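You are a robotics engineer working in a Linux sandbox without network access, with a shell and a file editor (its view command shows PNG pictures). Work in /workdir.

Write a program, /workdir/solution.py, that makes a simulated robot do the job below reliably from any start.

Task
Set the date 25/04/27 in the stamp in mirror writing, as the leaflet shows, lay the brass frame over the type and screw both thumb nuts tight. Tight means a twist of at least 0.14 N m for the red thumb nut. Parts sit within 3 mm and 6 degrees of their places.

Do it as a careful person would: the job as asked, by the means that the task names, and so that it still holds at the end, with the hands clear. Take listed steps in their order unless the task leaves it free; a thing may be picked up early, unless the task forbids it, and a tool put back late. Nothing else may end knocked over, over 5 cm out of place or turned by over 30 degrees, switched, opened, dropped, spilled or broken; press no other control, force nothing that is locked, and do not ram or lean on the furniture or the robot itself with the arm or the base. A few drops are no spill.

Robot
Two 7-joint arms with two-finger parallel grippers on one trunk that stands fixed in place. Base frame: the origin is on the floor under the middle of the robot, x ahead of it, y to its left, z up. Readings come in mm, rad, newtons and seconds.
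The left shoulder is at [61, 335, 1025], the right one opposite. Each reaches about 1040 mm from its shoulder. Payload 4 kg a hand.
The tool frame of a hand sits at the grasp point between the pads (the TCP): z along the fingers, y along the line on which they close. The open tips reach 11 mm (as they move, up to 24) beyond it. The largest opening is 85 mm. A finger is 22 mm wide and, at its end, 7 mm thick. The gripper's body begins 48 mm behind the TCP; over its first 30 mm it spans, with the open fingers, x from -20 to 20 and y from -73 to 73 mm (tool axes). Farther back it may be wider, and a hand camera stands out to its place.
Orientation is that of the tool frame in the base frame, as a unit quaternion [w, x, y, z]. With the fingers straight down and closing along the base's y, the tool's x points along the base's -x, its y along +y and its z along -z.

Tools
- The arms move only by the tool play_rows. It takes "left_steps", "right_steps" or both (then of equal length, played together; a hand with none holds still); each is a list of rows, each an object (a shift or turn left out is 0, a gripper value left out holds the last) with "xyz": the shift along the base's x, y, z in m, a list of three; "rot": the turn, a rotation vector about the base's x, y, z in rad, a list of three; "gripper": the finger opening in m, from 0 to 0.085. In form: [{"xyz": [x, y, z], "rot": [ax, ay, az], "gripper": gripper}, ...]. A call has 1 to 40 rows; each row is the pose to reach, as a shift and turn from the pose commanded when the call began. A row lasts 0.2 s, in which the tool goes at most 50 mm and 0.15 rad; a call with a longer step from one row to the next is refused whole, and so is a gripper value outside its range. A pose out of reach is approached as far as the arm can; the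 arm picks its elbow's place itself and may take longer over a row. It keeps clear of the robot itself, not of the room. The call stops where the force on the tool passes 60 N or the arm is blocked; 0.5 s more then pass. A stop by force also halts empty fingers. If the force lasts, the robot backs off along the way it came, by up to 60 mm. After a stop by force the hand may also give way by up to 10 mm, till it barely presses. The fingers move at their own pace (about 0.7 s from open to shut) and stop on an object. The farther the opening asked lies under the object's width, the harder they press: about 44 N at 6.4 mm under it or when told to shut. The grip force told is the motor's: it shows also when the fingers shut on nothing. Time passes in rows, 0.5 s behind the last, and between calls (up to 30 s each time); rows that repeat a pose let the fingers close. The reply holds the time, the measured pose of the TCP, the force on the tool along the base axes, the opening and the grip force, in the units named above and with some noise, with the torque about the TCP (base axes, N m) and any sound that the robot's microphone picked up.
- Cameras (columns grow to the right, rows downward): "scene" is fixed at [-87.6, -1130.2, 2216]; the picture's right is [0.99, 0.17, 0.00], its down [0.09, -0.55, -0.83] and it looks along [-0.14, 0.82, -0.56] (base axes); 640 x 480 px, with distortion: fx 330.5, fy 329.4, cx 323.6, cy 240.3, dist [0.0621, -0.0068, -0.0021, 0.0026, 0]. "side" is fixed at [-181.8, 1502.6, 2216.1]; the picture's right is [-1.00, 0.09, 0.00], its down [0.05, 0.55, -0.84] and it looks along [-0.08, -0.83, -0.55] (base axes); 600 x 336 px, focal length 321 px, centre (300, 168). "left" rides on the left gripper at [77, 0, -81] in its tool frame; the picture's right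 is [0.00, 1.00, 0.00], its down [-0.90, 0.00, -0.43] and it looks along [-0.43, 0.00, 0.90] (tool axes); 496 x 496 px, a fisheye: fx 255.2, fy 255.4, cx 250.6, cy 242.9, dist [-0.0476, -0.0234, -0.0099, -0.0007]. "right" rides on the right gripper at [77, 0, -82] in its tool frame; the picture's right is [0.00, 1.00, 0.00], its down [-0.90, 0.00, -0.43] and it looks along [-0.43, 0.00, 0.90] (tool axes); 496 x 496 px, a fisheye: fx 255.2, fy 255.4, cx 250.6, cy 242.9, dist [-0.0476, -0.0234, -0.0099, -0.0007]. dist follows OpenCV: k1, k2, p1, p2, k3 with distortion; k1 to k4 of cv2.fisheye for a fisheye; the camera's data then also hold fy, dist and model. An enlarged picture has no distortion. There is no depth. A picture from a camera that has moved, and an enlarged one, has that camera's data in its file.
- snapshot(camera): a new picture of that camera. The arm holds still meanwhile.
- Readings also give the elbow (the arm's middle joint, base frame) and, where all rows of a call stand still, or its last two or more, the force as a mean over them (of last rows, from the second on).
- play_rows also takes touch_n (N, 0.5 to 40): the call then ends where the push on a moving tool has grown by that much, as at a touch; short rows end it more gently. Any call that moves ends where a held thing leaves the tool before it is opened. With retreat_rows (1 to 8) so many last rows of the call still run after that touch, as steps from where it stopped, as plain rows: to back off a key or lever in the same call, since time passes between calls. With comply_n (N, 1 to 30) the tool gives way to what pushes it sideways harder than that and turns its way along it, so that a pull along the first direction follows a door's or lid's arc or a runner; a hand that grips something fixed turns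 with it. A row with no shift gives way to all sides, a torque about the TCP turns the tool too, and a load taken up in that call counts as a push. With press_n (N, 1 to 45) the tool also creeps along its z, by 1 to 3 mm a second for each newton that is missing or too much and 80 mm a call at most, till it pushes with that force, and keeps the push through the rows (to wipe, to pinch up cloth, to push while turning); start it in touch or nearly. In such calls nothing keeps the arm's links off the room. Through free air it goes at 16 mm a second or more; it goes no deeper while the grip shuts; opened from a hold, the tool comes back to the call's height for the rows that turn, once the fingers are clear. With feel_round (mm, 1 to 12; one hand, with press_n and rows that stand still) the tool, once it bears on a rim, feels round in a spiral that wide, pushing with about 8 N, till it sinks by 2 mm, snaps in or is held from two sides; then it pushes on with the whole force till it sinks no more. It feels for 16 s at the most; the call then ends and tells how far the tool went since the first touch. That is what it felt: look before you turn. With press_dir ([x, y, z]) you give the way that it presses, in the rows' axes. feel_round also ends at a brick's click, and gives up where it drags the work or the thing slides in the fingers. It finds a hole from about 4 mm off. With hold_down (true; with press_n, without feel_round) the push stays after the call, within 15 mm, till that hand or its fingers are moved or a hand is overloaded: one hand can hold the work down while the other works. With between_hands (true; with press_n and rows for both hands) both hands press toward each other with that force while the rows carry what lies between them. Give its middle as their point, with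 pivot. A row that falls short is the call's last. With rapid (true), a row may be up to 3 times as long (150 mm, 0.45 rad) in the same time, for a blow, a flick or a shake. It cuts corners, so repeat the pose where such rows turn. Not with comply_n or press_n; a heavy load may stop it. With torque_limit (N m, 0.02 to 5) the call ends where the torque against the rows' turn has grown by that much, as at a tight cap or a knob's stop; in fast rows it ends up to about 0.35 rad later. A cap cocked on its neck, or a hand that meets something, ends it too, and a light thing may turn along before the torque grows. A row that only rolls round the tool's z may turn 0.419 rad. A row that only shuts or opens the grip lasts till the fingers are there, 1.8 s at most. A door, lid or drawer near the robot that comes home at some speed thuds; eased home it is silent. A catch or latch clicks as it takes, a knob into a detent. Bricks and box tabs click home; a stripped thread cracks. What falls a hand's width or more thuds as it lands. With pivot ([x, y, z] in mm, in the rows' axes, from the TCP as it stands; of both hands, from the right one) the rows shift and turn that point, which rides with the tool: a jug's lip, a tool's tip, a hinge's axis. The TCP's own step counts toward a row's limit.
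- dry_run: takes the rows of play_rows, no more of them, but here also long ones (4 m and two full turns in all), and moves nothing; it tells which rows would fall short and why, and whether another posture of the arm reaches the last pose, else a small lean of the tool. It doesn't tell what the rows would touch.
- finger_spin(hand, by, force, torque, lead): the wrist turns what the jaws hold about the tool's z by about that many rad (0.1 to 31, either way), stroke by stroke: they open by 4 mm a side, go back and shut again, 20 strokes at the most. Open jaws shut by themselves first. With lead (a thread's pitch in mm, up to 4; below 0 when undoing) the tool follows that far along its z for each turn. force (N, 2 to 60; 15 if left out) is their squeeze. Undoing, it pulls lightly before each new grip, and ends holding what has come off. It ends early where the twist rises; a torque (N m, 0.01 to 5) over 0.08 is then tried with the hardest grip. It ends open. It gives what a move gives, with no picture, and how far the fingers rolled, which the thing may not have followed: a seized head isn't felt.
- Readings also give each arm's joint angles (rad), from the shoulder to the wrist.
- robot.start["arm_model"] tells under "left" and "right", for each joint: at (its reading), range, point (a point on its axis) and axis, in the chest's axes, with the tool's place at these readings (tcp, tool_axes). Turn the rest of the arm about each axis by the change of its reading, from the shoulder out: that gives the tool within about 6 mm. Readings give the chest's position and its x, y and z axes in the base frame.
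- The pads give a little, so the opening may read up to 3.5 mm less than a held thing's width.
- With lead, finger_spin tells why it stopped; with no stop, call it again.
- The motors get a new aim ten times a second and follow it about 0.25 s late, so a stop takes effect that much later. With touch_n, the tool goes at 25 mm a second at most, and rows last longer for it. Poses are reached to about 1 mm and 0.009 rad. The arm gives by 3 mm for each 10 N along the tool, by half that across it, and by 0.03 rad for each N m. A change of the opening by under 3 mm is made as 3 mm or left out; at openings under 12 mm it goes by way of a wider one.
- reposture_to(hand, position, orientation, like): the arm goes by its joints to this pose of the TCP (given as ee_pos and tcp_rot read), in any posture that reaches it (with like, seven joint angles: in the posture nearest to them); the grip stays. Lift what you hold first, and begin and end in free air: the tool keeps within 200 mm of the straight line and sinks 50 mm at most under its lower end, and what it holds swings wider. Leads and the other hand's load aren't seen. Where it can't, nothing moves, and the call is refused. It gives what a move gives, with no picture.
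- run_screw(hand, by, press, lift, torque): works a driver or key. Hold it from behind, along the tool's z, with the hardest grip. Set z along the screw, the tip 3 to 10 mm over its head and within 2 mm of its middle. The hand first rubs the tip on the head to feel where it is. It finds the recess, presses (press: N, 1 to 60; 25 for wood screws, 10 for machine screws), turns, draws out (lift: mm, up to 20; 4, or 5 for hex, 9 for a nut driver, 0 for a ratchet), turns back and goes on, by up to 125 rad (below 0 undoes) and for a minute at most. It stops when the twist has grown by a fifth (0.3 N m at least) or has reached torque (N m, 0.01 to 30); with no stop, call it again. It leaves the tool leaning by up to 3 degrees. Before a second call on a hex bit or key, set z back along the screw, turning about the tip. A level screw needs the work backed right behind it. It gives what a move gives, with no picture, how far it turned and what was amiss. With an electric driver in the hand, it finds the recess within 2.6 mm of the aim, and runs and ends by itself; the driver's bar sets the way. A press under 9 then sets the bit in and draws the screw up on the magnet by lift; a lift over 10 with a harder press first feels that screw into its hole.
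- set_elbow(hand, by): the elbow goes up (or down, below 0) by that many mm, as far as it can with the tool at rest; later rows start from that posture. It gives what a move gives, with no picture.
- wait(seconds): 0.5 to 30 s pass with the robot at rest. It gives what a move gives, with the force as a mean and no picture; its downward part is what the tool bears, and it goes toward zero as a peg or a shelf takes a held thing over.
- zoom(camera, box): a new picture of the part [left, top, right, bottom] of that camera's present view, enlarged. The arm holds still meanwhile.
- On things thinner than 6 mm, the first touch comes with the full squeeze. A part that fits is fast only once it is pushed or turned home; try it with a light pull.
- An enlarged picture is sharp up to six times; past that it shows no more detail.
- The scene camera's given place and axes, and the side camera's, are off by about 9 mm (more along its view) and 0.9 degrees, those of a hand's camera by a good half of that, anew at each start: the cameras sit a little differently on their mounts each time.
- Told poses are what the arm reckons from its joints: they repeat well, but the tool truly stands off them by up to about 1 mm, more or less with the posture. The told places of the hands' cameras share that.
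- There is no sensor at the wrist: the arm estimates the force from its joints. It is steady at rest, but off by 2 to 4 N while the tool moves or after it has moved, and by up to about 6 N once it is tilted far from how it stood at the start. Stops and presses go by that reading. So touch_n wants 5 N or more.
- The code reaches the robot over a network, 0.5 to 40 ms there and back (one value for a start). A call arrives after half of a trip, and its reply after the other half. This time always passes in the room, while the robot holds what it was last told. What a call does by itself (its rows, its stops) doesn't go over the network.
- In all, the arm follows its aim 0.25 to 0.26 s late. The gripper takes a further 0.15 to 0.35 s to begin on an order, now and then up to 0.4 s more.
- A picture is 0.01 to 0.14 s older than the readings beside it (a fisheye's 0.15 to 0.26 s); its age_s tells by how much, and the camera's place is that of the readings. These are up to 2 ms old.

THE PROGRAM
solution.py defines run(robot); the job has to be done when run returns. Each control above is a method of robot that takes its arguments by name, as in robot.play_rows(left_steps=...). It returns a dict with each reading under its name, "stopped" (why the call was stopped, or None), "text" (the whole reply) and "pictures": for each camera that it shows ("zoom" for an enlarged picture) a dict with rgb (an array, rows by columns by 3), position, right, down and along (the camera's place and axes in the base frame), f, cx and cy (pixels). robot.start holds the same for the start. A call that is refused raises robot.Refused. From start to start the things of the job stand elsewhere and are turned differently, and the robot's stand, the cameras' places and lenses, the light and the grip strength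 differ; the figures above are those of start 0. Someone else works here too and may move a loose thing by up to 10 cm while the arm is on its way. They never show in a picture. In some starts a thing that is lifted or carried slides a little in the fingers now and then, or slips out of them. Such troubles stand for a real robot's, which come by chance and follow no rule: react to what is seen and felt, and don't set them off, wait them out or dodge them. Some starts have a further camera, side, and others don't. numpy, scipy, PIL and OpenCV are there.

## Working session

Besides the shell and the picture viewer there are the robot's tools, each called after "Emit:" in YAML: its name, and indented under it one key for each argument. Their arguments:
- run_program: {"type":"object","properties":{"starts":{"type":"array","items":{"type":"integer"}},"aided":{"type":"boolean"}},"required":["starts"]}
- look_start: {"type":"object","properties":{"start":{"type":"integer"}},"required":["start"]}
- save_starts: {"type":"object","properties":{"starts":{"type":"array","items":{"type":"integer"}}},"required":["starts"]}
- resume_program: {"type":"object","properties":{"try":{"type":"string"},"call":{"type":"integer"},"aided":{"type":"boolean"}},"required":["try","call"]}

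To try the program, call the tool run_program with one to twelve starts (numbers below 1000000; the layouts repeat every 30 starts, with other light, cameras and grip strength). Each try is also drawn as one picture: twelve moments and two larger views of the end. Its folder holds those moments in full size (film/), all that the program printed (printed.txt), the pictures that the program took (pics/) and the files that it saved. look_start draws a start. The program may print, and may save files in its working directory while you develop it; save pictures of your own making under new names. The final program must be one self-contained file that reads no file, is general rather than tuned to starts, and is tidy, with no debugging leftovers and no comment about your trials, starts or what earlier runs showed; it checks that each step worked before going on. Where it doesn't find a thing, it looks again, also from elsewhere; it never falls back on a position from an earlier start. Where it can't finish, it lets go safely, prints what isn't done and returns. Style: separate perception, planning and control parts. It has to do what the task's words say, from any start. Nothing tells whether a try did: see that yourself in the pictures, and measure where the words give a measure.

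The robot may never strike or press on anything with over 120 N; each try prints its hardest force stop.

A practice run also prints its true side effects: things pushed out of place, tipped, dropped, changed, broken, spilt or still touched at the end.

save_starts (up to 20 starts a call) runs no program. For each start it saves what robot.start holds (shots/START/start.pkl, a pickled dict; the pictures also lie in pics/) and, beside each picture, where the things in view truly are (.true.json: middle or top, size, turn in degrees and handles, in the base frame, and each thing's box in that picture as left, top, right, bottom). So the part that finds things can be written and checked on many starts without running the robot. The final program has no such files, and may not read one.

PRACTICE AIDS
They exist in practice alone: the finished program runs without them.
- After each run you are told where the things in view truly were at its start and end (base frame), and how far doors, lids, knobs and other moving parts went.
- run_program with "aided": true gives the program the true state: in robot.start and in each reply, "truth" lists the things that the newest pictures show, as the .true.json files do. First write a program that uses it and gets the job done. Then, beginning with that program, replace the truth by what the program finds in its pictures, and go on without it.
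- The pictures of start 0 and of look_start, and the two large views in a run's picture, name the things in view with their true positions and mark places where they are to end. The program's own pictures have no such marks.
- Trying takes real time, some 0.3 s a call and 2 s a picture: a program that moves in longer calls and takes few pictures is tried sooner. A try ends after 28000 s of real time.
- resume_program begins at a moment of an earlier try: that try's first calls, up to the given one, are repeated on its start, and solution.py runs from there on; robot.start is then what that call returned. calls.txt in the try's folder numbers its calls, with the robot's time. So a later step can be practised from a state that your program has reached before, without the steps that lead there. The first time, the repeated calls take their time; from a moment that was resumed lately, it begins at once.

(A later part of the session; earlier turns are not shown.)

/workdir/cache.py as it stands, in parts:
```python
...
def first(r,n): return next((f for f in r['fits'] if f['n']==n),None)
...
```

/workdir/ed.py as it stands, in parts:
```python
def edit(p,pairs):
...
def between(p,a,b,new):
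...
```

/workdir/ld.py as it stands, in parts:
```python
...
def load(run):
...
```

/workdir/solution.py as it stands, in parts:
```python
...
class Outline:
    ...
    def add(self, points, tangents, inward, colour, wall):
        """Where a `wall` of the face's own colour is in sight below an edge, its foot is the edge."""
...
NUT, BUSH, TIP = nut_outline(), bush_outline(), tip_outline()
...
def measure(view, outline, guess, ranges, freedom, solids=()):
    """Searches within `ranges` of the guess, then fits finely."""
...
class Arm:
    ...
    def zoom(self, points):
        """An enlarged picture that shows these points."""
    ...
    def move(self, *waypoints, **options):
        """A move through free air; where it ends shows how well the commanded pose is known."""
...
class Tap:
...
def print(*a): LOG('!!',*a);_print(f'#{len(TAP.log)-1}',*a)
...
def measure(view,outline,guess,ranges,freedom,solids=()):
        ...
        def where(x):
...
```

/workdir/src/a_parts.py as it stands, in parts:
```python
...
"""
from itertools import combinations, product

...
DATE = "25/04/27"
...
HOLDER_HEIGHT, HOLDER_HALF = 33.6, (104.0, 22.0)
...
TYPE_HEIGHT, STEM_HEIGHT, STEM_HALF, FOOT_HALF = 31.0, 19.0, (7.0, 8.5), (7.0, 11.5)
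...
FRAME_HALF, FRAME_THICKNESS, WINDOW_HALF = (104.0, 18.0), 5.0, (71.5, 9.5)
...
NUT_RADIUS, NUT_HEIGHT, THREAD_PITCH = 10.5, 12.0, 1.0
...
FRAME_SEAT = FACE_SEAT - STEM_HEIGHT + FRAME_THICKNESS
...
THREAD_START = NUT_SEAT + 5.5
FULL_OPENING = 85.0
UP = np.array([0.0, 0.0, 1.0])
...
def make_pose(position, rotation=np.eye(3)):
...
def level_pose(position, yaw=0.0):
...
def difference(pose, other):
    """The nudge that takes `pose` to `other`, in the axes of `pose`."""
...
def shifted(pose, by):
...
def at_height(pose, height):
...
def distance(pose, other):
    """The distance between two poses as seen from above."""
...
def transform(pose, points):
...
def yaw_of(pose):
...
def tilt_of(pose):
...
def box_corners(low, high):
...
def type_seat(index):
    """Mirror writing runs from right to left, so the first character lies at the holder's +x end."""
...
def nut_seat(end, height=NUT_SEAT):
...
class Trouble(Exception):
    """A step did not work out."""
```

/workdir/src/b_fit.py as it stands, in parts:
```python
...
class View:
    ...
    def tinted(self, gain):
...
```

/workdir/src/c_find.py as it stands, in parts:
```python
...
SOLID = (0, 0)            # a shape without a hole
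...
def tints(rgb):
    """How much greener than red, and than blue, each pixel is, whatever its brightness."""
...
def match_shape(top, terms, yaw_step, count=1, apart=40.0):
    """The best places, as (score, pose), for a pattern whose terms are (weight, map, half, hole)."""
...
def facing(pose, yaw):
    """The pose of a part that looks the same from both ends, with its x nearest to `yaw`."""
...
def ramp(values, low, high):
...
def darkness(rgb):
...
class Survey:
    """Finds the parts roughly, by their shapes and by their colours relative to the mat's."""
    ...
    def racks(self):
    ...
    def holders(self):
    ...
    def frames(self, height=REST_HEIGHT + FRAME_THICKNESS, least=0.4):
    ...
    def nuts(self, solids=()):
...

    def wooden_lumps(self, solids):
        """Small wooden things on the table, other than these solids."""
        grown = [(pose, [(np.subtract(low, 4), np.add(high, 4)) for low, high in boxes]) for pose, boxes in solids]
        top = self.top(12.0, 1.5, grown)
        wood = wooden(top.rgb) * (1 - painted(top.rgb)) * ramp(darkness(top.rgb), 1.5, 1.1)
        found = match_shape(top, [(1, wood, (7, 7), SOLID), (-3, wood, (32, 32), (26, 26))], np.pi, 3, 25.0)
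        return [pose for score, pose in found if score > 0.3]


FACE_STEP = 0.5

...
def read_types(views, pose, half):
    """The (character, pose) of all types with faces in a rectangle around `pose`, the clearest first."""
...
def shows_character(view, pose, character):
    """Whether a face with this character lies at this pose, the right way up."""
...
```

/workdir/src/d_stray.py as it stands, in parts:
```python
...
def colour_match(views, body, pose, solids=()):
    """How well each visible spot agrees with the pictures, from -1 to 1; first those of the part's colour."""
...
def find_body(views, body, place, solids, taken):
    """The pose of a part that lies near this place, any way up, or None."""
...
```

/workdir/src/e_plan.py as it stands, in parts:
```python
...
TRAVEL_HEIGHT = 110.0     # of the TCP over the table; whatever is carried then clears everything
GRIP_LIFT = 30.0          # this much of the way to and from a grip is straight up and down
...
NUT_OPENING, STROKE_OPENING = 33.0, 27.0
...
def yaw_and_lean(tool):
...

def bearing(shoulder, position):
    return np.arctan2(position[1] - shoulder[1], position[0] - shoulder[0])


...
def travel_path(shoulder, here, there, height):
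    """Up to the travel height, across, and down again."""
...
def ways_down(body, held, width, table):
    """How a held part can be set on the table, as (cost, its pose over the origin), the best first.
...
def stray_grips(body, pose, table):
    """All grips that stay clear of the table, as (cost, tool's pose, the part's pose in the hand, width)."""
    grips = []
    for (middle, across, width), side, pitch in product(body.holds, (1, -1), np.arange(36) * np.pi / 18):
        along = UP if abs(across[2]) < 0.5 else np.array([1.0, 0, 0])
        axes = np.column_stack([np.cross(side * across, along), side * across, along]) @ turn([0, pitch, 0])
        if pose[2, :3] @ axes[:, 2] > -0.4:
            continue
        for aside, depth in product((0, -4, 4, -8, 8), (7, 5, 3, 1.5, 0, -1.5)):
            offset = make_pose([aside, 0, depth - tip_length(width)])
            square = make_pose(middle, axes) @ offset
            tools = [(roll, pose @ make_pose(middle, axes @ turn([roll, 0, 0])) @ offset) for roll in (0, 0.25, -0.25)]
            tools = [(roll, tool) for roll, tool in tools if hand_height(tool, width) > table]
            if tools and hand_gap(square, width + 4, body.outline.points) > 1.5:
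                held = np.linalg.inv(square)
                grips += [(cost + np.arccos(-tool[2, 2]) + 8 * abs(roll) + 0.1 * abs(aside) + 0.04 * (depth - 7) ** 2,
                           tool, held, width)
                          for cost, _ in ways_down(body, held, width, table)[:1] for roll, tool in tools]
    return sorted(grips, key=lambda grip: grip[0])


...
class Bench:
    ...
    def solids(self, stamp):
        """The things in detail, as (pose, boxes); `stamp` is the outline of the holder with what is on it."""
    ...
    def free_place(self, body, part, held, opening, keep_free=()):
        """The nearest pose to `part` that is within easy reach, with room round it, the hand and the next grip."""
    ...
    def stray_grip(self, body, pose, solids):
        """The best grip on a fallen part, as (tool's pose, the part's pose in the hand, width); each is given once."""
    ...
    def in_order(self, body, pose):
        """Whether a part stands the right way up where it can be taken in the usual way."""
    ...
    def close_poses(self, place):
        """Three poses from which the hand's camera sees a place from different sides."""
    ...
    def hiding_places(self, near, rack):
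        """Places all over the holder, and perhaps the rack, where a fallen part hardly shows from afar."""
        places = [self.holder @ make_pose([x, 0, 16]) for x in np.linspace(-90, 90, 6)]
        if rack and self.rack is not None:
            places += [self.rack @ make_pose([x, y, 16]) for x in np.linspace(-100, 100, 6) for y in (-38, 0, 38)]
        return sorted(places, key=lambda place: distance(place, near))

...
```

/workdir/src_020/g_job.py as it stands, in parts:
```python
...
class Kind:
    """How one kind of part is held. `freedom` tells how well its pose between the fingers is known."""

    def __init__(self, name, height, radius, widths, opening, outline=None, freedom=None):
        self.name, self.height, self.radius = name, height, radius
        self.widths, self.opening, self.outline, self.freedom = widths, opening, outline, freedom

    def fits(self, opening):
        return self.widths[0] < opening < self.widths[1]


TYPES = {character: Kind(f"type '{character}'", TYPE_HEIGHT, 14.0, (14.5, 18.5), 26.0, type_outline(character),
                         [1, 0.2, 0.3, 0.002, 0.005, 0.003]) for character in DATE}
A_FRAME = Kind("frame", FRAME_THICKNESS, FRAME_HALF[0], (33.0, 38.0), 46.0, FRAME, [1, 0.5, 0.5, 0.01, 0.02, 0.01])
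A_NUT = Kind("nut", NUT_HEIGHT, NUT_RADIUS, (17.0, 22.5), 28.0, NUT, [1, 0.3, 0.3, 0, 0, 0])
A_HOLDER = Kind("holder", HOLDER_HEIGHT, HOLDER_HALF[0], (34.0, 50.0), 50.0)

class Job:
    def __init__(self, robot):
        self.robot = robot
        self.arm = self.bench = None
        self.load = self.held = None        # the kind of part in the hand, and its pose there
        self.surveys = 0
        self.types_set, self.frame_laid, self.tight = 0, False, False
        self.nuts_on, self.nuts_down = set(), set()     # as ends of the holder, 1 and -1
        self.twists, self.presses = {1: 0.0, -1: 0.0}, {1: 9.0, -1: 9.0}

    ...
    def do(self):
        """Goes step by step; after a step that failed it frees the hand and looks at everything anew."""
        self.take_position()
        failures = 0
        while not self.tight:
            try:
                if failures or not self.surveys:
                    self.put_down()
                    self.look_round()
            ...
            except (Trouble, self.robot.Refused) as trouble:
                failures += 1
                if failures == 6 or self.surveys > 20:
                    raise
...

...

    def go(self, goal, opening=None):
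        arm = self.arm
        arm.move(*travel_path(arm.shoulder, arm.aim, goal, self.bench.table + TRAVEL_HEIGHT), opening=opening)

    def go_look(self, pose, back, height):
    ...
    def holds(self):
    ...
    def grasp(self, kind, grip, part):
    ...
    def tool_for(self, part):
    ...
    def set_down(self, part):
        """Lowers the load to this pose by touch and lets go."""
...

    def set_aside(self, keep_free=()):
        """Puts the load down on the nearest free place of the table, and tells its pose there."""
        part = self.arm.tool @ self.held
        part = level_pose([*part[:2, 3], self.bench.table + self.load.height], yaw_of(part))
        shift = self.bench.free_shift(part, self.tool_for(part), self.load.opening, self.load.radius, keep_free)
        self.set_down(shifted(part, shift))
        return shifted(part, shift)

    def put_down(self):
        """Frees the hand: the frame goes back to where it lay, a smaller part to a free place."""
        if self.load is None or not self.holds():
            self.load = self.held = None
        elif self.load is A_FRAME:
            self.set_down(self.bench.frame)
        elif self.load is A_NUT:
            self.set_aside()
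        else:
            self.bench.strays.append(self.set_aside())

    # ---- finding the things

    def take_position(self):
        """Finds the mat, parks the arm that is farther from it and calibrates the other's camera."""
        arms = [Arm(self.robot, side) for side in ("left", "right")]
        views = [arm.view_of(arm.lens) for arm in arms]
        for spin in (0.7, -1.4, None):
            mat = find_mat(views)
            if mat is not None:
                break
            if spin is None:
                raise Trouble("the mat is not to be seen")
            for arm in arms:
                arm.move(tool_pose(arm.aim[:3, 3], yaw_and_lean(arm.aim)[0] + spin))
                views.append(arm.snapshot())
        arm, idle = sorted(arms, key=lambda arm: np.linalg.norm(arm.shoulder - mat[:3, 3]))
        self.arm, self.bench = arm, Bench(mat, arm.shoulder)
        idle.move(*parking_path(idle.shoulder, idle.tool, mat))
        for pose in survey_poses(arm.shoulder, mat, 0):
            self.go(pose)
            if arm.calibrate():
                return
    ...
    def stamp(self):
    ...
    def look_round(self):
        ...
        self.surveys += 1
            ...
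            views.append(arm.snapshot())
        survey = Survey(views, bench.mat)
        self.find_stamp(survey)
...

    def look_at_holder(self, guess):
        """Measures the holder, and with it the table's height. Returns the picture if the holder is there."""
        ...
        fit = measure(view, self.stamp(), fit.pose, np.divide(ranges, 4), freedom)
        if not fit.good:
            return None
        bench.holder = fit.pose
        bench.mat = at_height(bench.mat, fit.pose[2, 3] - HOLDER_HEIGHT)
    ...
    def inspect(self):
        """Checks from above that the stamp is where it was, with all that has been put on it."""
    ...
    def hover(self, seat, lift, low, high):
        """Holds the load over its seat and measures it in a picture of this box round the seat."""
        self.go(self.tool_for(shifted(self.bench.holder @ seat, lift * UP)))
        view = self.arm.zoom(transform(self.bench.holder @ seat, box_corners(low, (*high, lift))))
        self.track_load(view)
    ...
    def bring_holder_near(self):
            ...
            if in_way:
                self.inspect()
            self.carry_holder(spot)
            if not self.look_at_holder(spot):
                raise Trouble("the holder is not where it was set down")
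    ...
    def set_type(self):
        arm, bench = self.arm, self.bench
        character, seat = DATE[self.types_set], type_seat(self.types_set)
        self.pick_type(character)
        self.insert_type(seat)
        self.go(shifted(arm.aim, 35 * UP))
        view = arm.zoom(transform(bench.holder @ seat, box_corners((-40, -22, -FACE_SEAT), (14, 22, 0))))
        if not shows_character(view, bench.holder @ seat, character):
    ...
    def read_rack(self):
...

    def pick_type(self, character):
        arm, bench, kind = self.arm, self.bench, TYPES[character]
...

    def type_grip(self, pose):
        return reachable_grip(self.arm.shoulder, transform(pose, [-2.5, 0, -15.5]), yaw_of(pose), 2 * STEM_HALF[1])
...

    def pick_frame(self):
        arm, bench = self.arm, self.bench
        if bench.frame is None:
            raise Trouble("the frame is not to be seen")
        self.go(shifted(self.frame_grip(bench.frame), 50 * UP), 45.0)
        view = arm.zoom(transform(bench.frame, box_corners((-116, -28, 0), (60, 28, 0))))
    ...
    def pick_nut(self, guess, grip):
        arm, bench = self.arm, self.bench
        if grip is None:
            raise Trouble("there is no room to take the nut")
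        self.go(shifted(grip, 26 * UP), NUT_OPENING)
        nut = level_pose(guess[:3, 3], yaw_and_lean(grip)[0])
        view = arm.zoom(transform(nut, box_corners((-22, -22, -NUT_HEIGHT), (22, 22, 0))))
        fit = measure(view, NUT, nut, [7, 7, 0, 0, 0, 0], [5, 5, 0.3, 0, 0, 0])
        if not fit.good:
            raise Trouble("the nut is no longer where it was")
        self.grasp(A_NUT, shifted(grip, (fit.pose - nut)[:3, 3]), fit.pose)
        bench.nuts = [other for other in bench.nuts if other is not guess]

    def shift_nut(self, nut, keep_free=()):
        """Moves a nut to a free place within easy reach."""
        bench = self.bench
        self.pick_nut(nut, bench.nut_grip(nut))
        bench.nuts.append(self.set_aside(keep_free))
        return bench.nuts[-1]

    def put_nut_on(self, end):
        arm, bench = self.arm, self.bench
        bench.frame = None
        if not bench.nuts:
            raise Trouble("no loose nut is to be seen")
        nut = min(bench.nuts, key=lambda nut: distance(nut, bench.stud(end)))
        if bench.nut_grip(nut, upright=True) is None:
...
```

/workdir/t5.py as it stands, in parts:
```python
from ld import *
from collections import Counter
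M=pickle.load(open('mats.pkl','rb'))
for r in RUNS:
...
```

View /workdir/pics/m.png

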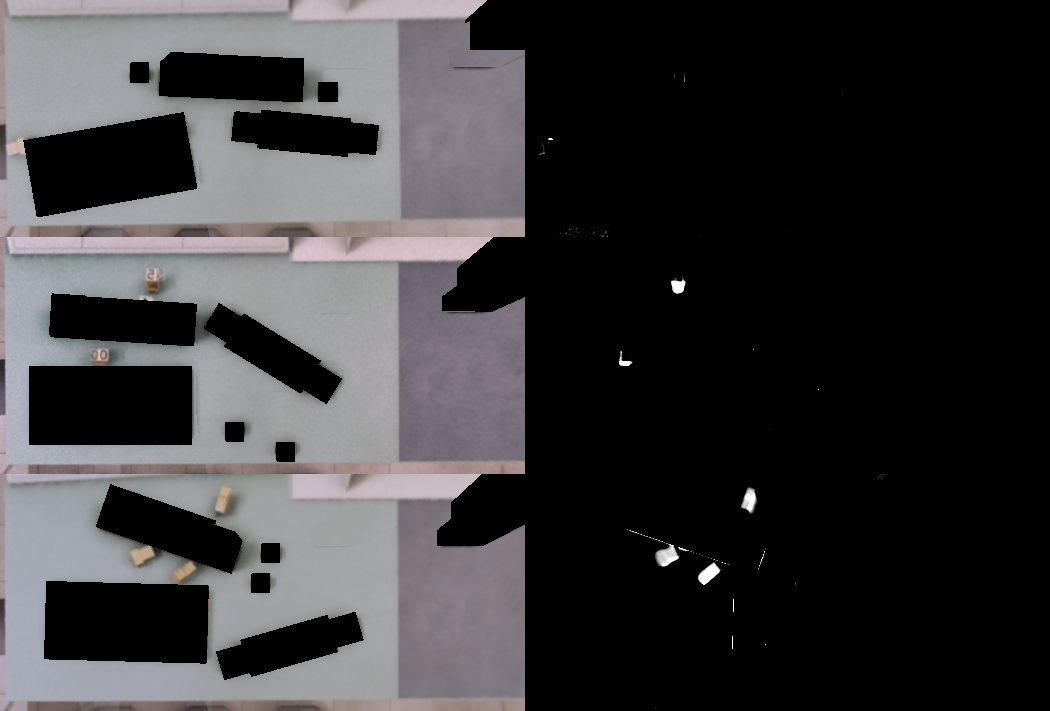

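```bash
cd /workdir && python3 - <<'E'
from ed import *
between('src/c_find.py','    def wooden_lumps','FACE_STEP = 0.5','''    def lumps(self, solids):
        """Small things on the table, other than these solids; any part is redder than the mat round it."""
        grown = [(pose, [(np.subtract(low, 4), np.add(high, 4)) for low, high in boxes]) for pose, boxes in solids]
        top = self.top(12.0, 1.5, grown)
        red = np.clip(100 - 400 * tints(top.rgb)[0], 0, 255).astype(np.uint8)
        odd = ramp(cv2.subtract(red, cv2.medianBlur(red, 41)) / 400, 0.04, 0.1) * ramp(darkness(top.rgb), 1.5, 1.1)
        found = match_shape(top, [(1, odd, (7, 7), SOLID), (-3, odd, (32, 32), (26, 26))], np.pi, 4, 25.0)
        return [pose for score, pose in found if score > 0.35]


''')

edit('src/g_job.py',[
('''    """How one kind of part is held. `freedom` tells how well its pose between the fingers is known."""

    def __init__(self, name, height, radius, widths, opening, outline=None, freedom=None):
        self.name, self.height, self.radius = name, height, radius
        self.widths, self.opening, self.outline, self.freedom = widths, opening, outline, freedom
''','''    """A kind of part and how it is held. `freedom` tells how well its pose between the fingers is known."""

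    def __init__(self, name, body, widths, opening, outline=None, freedom=None):
        self.name, self.body, self.widths, self.opening = name, body, widths, opening
        self.outline, self.freedom = outline, freedom
'''),
('''Kind(f"type '{character}'", TYPE_HEIGHT, 14.0, (14.5''','''Kind(f"type '{character}'", TYPE_BODY, (14.5'''),
('Kind("frame", FRAME_THICKNESS, FRAME_HALF[0], (33','Kind("frame", FRAME_BODY, (33'),
('Kind("nut", NUT_HEIGHT, NUT_RADIUS, (17','Kind("nut", NUT_BODY, (17'),
('Kind("holder", HOLDER_HEIGHT, HOLDER_HALF[0], (34','Kind("holder", None, (34'),
('''        self.arm = self.bench = None
''','''        self.arm = self.bench = self.survey = None
        self.mishap = np.eye(4)             # where the hand was when a step last failed
'''),
('''                failures += 1
''','''                failures, self.mishap = failures + 1, self.arm.tool
'''),
('''    def go(self, goal, opening=None):
        arm = self.arm
        arm.move(*travel_path(arm.shoulder, arm.aim, goal, self.bench.table + TRAVEL_HEIGHT), opening=opening)
''','''    def go(self, goal, opening=None, **options):
        """Travels over the things to this pose; a hand that leans far keeps higher."""
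        arm = self.arm
        lean = np.arccos(-min(-goal[2, 2], -arm.aim[2, 2], 1.0) * -1)
        height = self.bench.table + TRAVEL_HEIGHT + 80 * max(0.0, lean - 0.5)
        arm.move(*travel_path(arm.shoulder, arm.aim, goal, height), opening=opening, **options)
'''.replace("np.arccos(-min(-goal[2, 2], -arm.aim[2, 2], 1.0) * -1)","max(lean_of(goal), lean_of(arm.aim))")),
])
between('src/g_job.py','    def set_aside(','    # ---- finding the things','''    def set_aside(self, keep_free=()):
        """Puts the load down on the nearest free place of the table, and tells its pose there."""
        arm, bench, body = self.arm, self.bench, self.load.body
        ways = ways_down(body, self.held, arm.opening, bench.table)
        if not ways:
            raise Trouble(f"the {self.load.name} cannot be set down as it is held")
        part = level_pose([*(arm.tool @ self.held)[:2, 3], 0], yaw_and_lean(arm.tool)[0]) @ ways[0][1]
        part = bench.free_place(body, part, self.held, self.load.opening, keep_free)
        self.set_down(part)
        return part

    def put_down(self):
        """Frees the hand: the frame goes back to its rest, a smaller part to a free place. Tells where."""
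        if self.load is None or not self.holds():
            self.load = self.held = None
            return None
        if self.load.body is not FRAME_BODY:
            return self.set_aside()
        place = facing(self.bench.rest, yaw_of(self.arm.tool @ self.held))
        self.set_down(place)
        return place

    # ---- parts that have fallen

    def recover(self, kind, places):
        """Looks for a part at these places and handles it until it stands in order; tells its pose then."""
        for place in places:
            pose = self.examine(kind.body, place)
            if pose is not None:
                break
        else:
            raise Trouble(f"the {kind.name} is not to be found")
        for _ in range(5):
            if self.bench.in_order(kind.body, pose):
                return level_pose(pose[:3, 3], yaw_of(pose))
            print(f"Putting the {kind.name} right.")
            self.pick_stray(kind, pose)
            pose = self.examine(kind.body, self.middle_of(kind.body, self.put_down()))
            if pose is None:
                break
        raise Trouble(f"the {kind.name} does not stay as it was set down")

    def middle_of(self, body, pose):
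        return level_pose(transform(pose, body.middle), yaw_of(pose if body is FRAME_BODY else self.bench.mat))

    def examine(self, body, place):
        """The pose of a part near this place, from pictures taken from three sides; None if there is none."""
        bench, corner = self.bench, np.array([*body.half, 0])
        taken = [transform(pose, TYPE_BODY.middle) for pose in [pose for _, pose in bench.types] + [
            bench.holder @ type_seat(index) for index in range(self.types_set)]]
        taken += [transform(pose, NUT_BODY.middle) for pose in bench.nuts + [
            bench.holder @ nut_seat(end) for end in self.nuts_on]]
        for _ in range(2):
            views = []
            for tool in bench.close_poses(place):
                self.go(tool, FULL_OPENING)
                views.append(self.arm.zoom(transform(place, box_corners(-corner, corner))).tinted(self.survey.gain))
            pose = find_body(views, body, place, bench.solids(self.stamp()), taken * (body is not FRAME_BODY))
            if pose is None or np.abs(difference(place, self.middle_of(body, pose))[:3]).max() < 13:
                break
            place = self.middle_of(body, pose)
        return pose

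    def pick_stray(self, kind, pose):
        grip, held, width = self.bench.stray_grip(kind.body, pose, self.bench.solids(self.stamp()))
        self.go(grip @ make_pose(-GRIP_LIFT * UP), width + 10)
        self.grasp(Kind(kind.name, kind.body, (width - 4, width + 2), width + 10), grip, pose)
        self.held = held

''')
edit('src/e_plan.py',[('''def bearing(''','''def lean_of(tool):
    return np.pi - tilt_of(tool)


def bearing('''),
("cost + np.arccos(-tool[2, 2]) +","cost + lean_of(tool) +"),
('''        places = [self.holder @ make_pose([x, 0, 16]) for x in np.linspace(-90, 90, 6)]
        if rack and self.rack is not None:
            places += [self.rack @ make_pose([x, y, 16]) for x in np.linspace(-100, 100, 6) for y in (-38, 0, 38)]
''','''        places = [self.holder @ make_pose([x, 0, 16]) for x in np.linspace(-90, 90, 6)]
        if rack and self.rack is not None:
            places += [self.rack @ make_pose([x, y, 15]) for x in np.linspace(-102, 102, 6) for y in (-40, 0, 40)]
''')])
between('src/g_job.py','        survey = Survey(views, bench.mat)','    def look_at_holder','''        survey = self.survey = Survey(views, bench.mat)
        if not self.find_stamp() and (self.types_set < len(DATE) or self.frame_laid):   # else the frame may hide it
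            raise Trouble("the holder is not to be seen")
        bench.rack, bench.types = next(iter(survey.racks()), None), []
        bench.nuts = survey.nuts([(bench.holder, [((-104, -22, -HOLDER_HEIGHT), (104, 22, THREAD_START))])])
        bench.frame = None if self.frame_laid else next(iter(survey.frames()), None)
        if bench.rest is None:
            bench.rest = bench.frame

    def find_stamp(self):
        """Finds the holder, and sees whether the frame has got into place meanwhile."""
        bench, survey, was_laid = self.bench, self.survey, self.frame_laid
        known = [] if bench.holder is None else [bench.holder]
        options = [] if self.nuts_on else [(False, guess) for guess in survey.holders() + known]
        if self.types_set == len(DATE):
            options = [(True, guess) for guess in survey.frames(HOLDER_HEIGHT + FRAME_SEAT)] + options
        for self.frame_laid, guess in options:
            guess = at_height(guess, bench.table + HOLDER_HEIGHT)
            if self.look_at_holder(facing(guess, yaw_of(bench.holder)) if known else guess):
                return True
        self.frame_laid = was_laid
        return False

''')
edit('src/g_job.py',[
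('''        self.go(self.tool_for(shifted(self.bench.holder @ seat, lift * UP)))
''','''        goal = self.tool_for(shifted(self.bench.holder @ seat, lift * UP))
        self.go(goal, **({"touch_n": 14.0} if distance(goal, self.arm.aim) < 6 else {}))
'''),
('''        character, seat = DATE[self.types_set], type_seat(self.types_set)
''','''        character, seat = DATE[self.types_set], type_seat(self.types_set)
        if not bench.types:
            self.read_rack()
            self.find_missing_types()
'''),
])
between('src/g_job.py','    def pick_type(','    def type_grip','''    def find_missing_types(self):
        """Any type that is still needed and is not in the rack may be in the way, so it is fetched first."""
        bench = self.bench
        for _ in range(4):
            missing = Counter(DATE[self.types_set:]) - Counter(character for character, _ in bench.types)
            if not missing:
                return
            places = self.survey.lumps(bench.solids(self.stamp())) + bench.hiding_places(self.mishap, rack=True)
            face = self.recover(TYPES[min(missing)], places)
            self.go_look(face, 50, 70)
            view = self.arm.zoom(transform(face, box_corners((-25, -25, 0), (25, 25, 0))))
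            bench.types += read_types([view], face, (18, 18))[:1]
        raise Trouble("not all the characters are to be seen")

    def pick_type(self, character):
        arm, bench, kind = self.arm, self.bench, TYPES[character]
        guess = max((pose for name, pose in bench.types if name == character),
                    key=lambda pose: pose[2, 3] < bench.table + TYPE_HEIGHT + 4)    # first what is not in the rack
        bench.types = [(name, pose) for name, pose in bench.types if pose is not guess]
        self.go(shifted(self.type_grip(guess), 23 * UP), 30.0)
        view = arm.zoom(transform(guess, box_corners((-16, -20, -TYPE_HEIGHT), (16, 20, 0))))
        fit = measure(view, kind.outline, guess, [4, 4, 0, 0, 0, 0.1], [3, 3, 0.3, 0, 0, 0.1])
        if not fit.good or not shows_character(view, fit.pose, character):
            self.recover(kind, [self.middle_of(TYPE_BODY, guess)])
            raise Trouble(f"the {kind.name} did not stand as it should")
        self.grasp(kind, self.type_grip(fit.pose), fit.pose)

''')
edit('src/g_job.py',[
('''        self.inspect()
        self.pick_frame()
''','''        if bench.frame is None or bench.rest is None or distance(bench.frame, bench.rest) > 10:
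            self.find_frame()
        self.inspect()
        self.pick_frame()
'''),
('''    def pick_frame(self):
        arm, bench = self.arm, self.bench
        if bench.frame is None:
            raise Trouble("the frame is not to be seen")
''','''    def find_frame(self):
        """Brings a frame that does not lie where it should back to its rest."""
        self.bench.frame = None
        places = [place for height in (12.0, 35.0, 55.0) for place in self.survey.frames(height, 0.25)[:1]]
        self.bench.frame = self.bench.rest = self.recover(A_FRAME, places)

    def pick_frame(self):
        arm, bench = self.arm, self.bench
'''),
('''        if not fit.good:
            raise Trouble("the frame is no longer where it was")
''','''        if not fit.good or not bench.in_order(FRAME_BODY, fit.pose):
            self.find_frame()
            raise Trouble("the frame did not lie as it should")
'''),
('''        if grip is None:
            raise Trouble("there is no room to take the nut")
        self.go(shifted(grip, 26 * UP), NUT_OPENING)
        nut = level_pose(guess[:3, 3], yaw_and_lean(grip)[0])
        view = arm.zoom(transform(nut, box_corners((-22, -22, -NUT_HEIGHT), (22, 22, 0))))
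        fit = measure(view, NUT, nut, [7, 7, 0, 0, 0, 0], [5, 5, 0.3, 0, 0, 0])
        if not fit.good:
            raise Trouble("the nut is no longer where it was")
        self.grasp(A_NUT, shifted(grip, (fit.pose - nut)[:3, 3]), fit.pose)
        bench.nuts = [other for other in bench.nuts if other is not guess]
''','''        bench.nuts = [other for other in bench.nuts if other is not guess]
        if grip is not None:
            self.go(shifted(grip, 26 * UP), NUT_OPENING)
            nut = level_pose(guess[:3, 3], yaw_and_lean(grip)[0])
            view = arm.zoom(transform(nut, box_corners((-22, -22, -NUT_HEIGHT), (22, 22, 0))))
            fit = measure(view, NUT, nut, [7, 7, 0, 0, 0, 0], [5, 5, 0.3, 0, 0, 0])
            if fit.good and colour_match([view.tinted(self.survey.gain)], NUT_BODY, fit.pose)[1].sum() > 0:
                return self.grasp(A_NUT, shifted(grip, (fit.pose - nut)[:3, 3]), fit.pose)
        self.recover(A_NUT, [guess])
        raise Trouble("the nut did not lie as it should")
'''),
('''        if not bench.nuts:
            raise Trouble("no loose nut is to be seen")
''','''        if len(bench.nuts) + len(self.nuts_on) < 2:
            places = self.survey.lumps(bench.solids(self.stamp())) + bench.hiding_places(self.mishap, rack=False)
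            bench.nuts.append(self.recover(A_NUT, places))
'''),
])
edit('src/a_parts.py',[('from itertools','from collections import Counter\nfrom itertools')])
E
sed -i 's/wooden_lumps/lumps/' t36.py; python3 t36.py | grep true | cut -c1-150; ./build.sh; python3 -m pyflakes solution.py 2>/dev/null | head
```

```text
020_0.0 true [] false [(0, [142.0, 102.0]), (1, [-173.0, 45.0]), (2, [409.0, 162.0])]
020_1.0 true [] false [(0, [112.0, 78.0]), (1, [138.0, -138.0]), (2, [421.0, 159.0])]
020_1.1 true [(99, 7)] false [(1, [114.0, 78.0]), (2, [139.0, -138.0]), (3, [418.0, 156.0])]
020_1.2 true [(99, 7)] false [(1, [114.0, 78.0]), (2, [139.0, -138.0]), (3, [421.0, 158.0])]
020_1.3 true [(99, 5)] false [(1, [114.0, 78.0]), (2, [139.0, -138.0]), (3, [421.0, 159.0])]
020_1.4 true [(99, 7)] false [(1, [114.0, 78.0]), (2, [139.0, -138.0]), (3, [418.0, 158.0])]
020_2.0 true [] false [(0, [94.0, -123.0]), (1, [122.0, 82.0]), (2, [414.0, 153.0])]
020_3.0 true [(107, 3)] false [(0, [181.0, 42.0]), (2, [-102.0, 68.0])]
020_3.1 true [(107, 5)] false [(0, [-102.0, 66.0]), (1, [181.0, 42.0])]
020_3.2 true [(107, 5), (180, 5)] false [(1, [181.0, 42.0]), (2, [-104.0, 62.0])]
020_3.3 true [(107, 3), (180, 3)] false [(1, [181.0, 42.0]), (2, [-104.0, 65.0])]
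020_3.4 true [(107, 3), (180, 3)] false [(1, [181.0, 42.0]), (3, [-102.0, 62.0])]
020_6.0 true [] false [(0, [45.0, -111.0]), (1, [112.0, -142.0])]
020_6.1 true [(0, 1), (0, 3)] false [(2, [43.0, -111.0]), (3, [112.0, -142.0])]
020_6.2 true [(0, 1), (0, 3)] false [(2, [45.0, -111.0]), (3, [112.0, -142.0])]
020_6.3 true [(0, 1), (0, 5)] false [(2, [45.0, -111.0]), (3, [112.0, -142.0])]
020_6.4 true [(0, 1), (0, 64), (90, 64), (90, 2)] false [(2, [45.0, -111.0]), (3, [112.0, -142.0])]
020_9.0 true [(90, 5)] false [(0, [79.0, 12.0]), (1, [97.0, 62.0]), (3, [-258.0, -171.0])]
020_9.1 true [(90, 3), (99, 5)] false [(0, [79.0, 12.0]), (2, [95.0, 62.0])]
020_9.2 true [(90, 71), (99, 5), (99, 4)] false [(1, [79.0, 12.0]), (2, [95.0, 62.0])]
020_9.3 true [(90, 73), (99, 7), (99, 6)] false [(1, [97.0, 62.0]), (2, [79.0, 12.0])]
020_9.4 true [(90, 148), (99, 112), (99, 5), (99, 6)] false [(1, [79.0, 12.0]), (2, [95.0, 62.0])]
```

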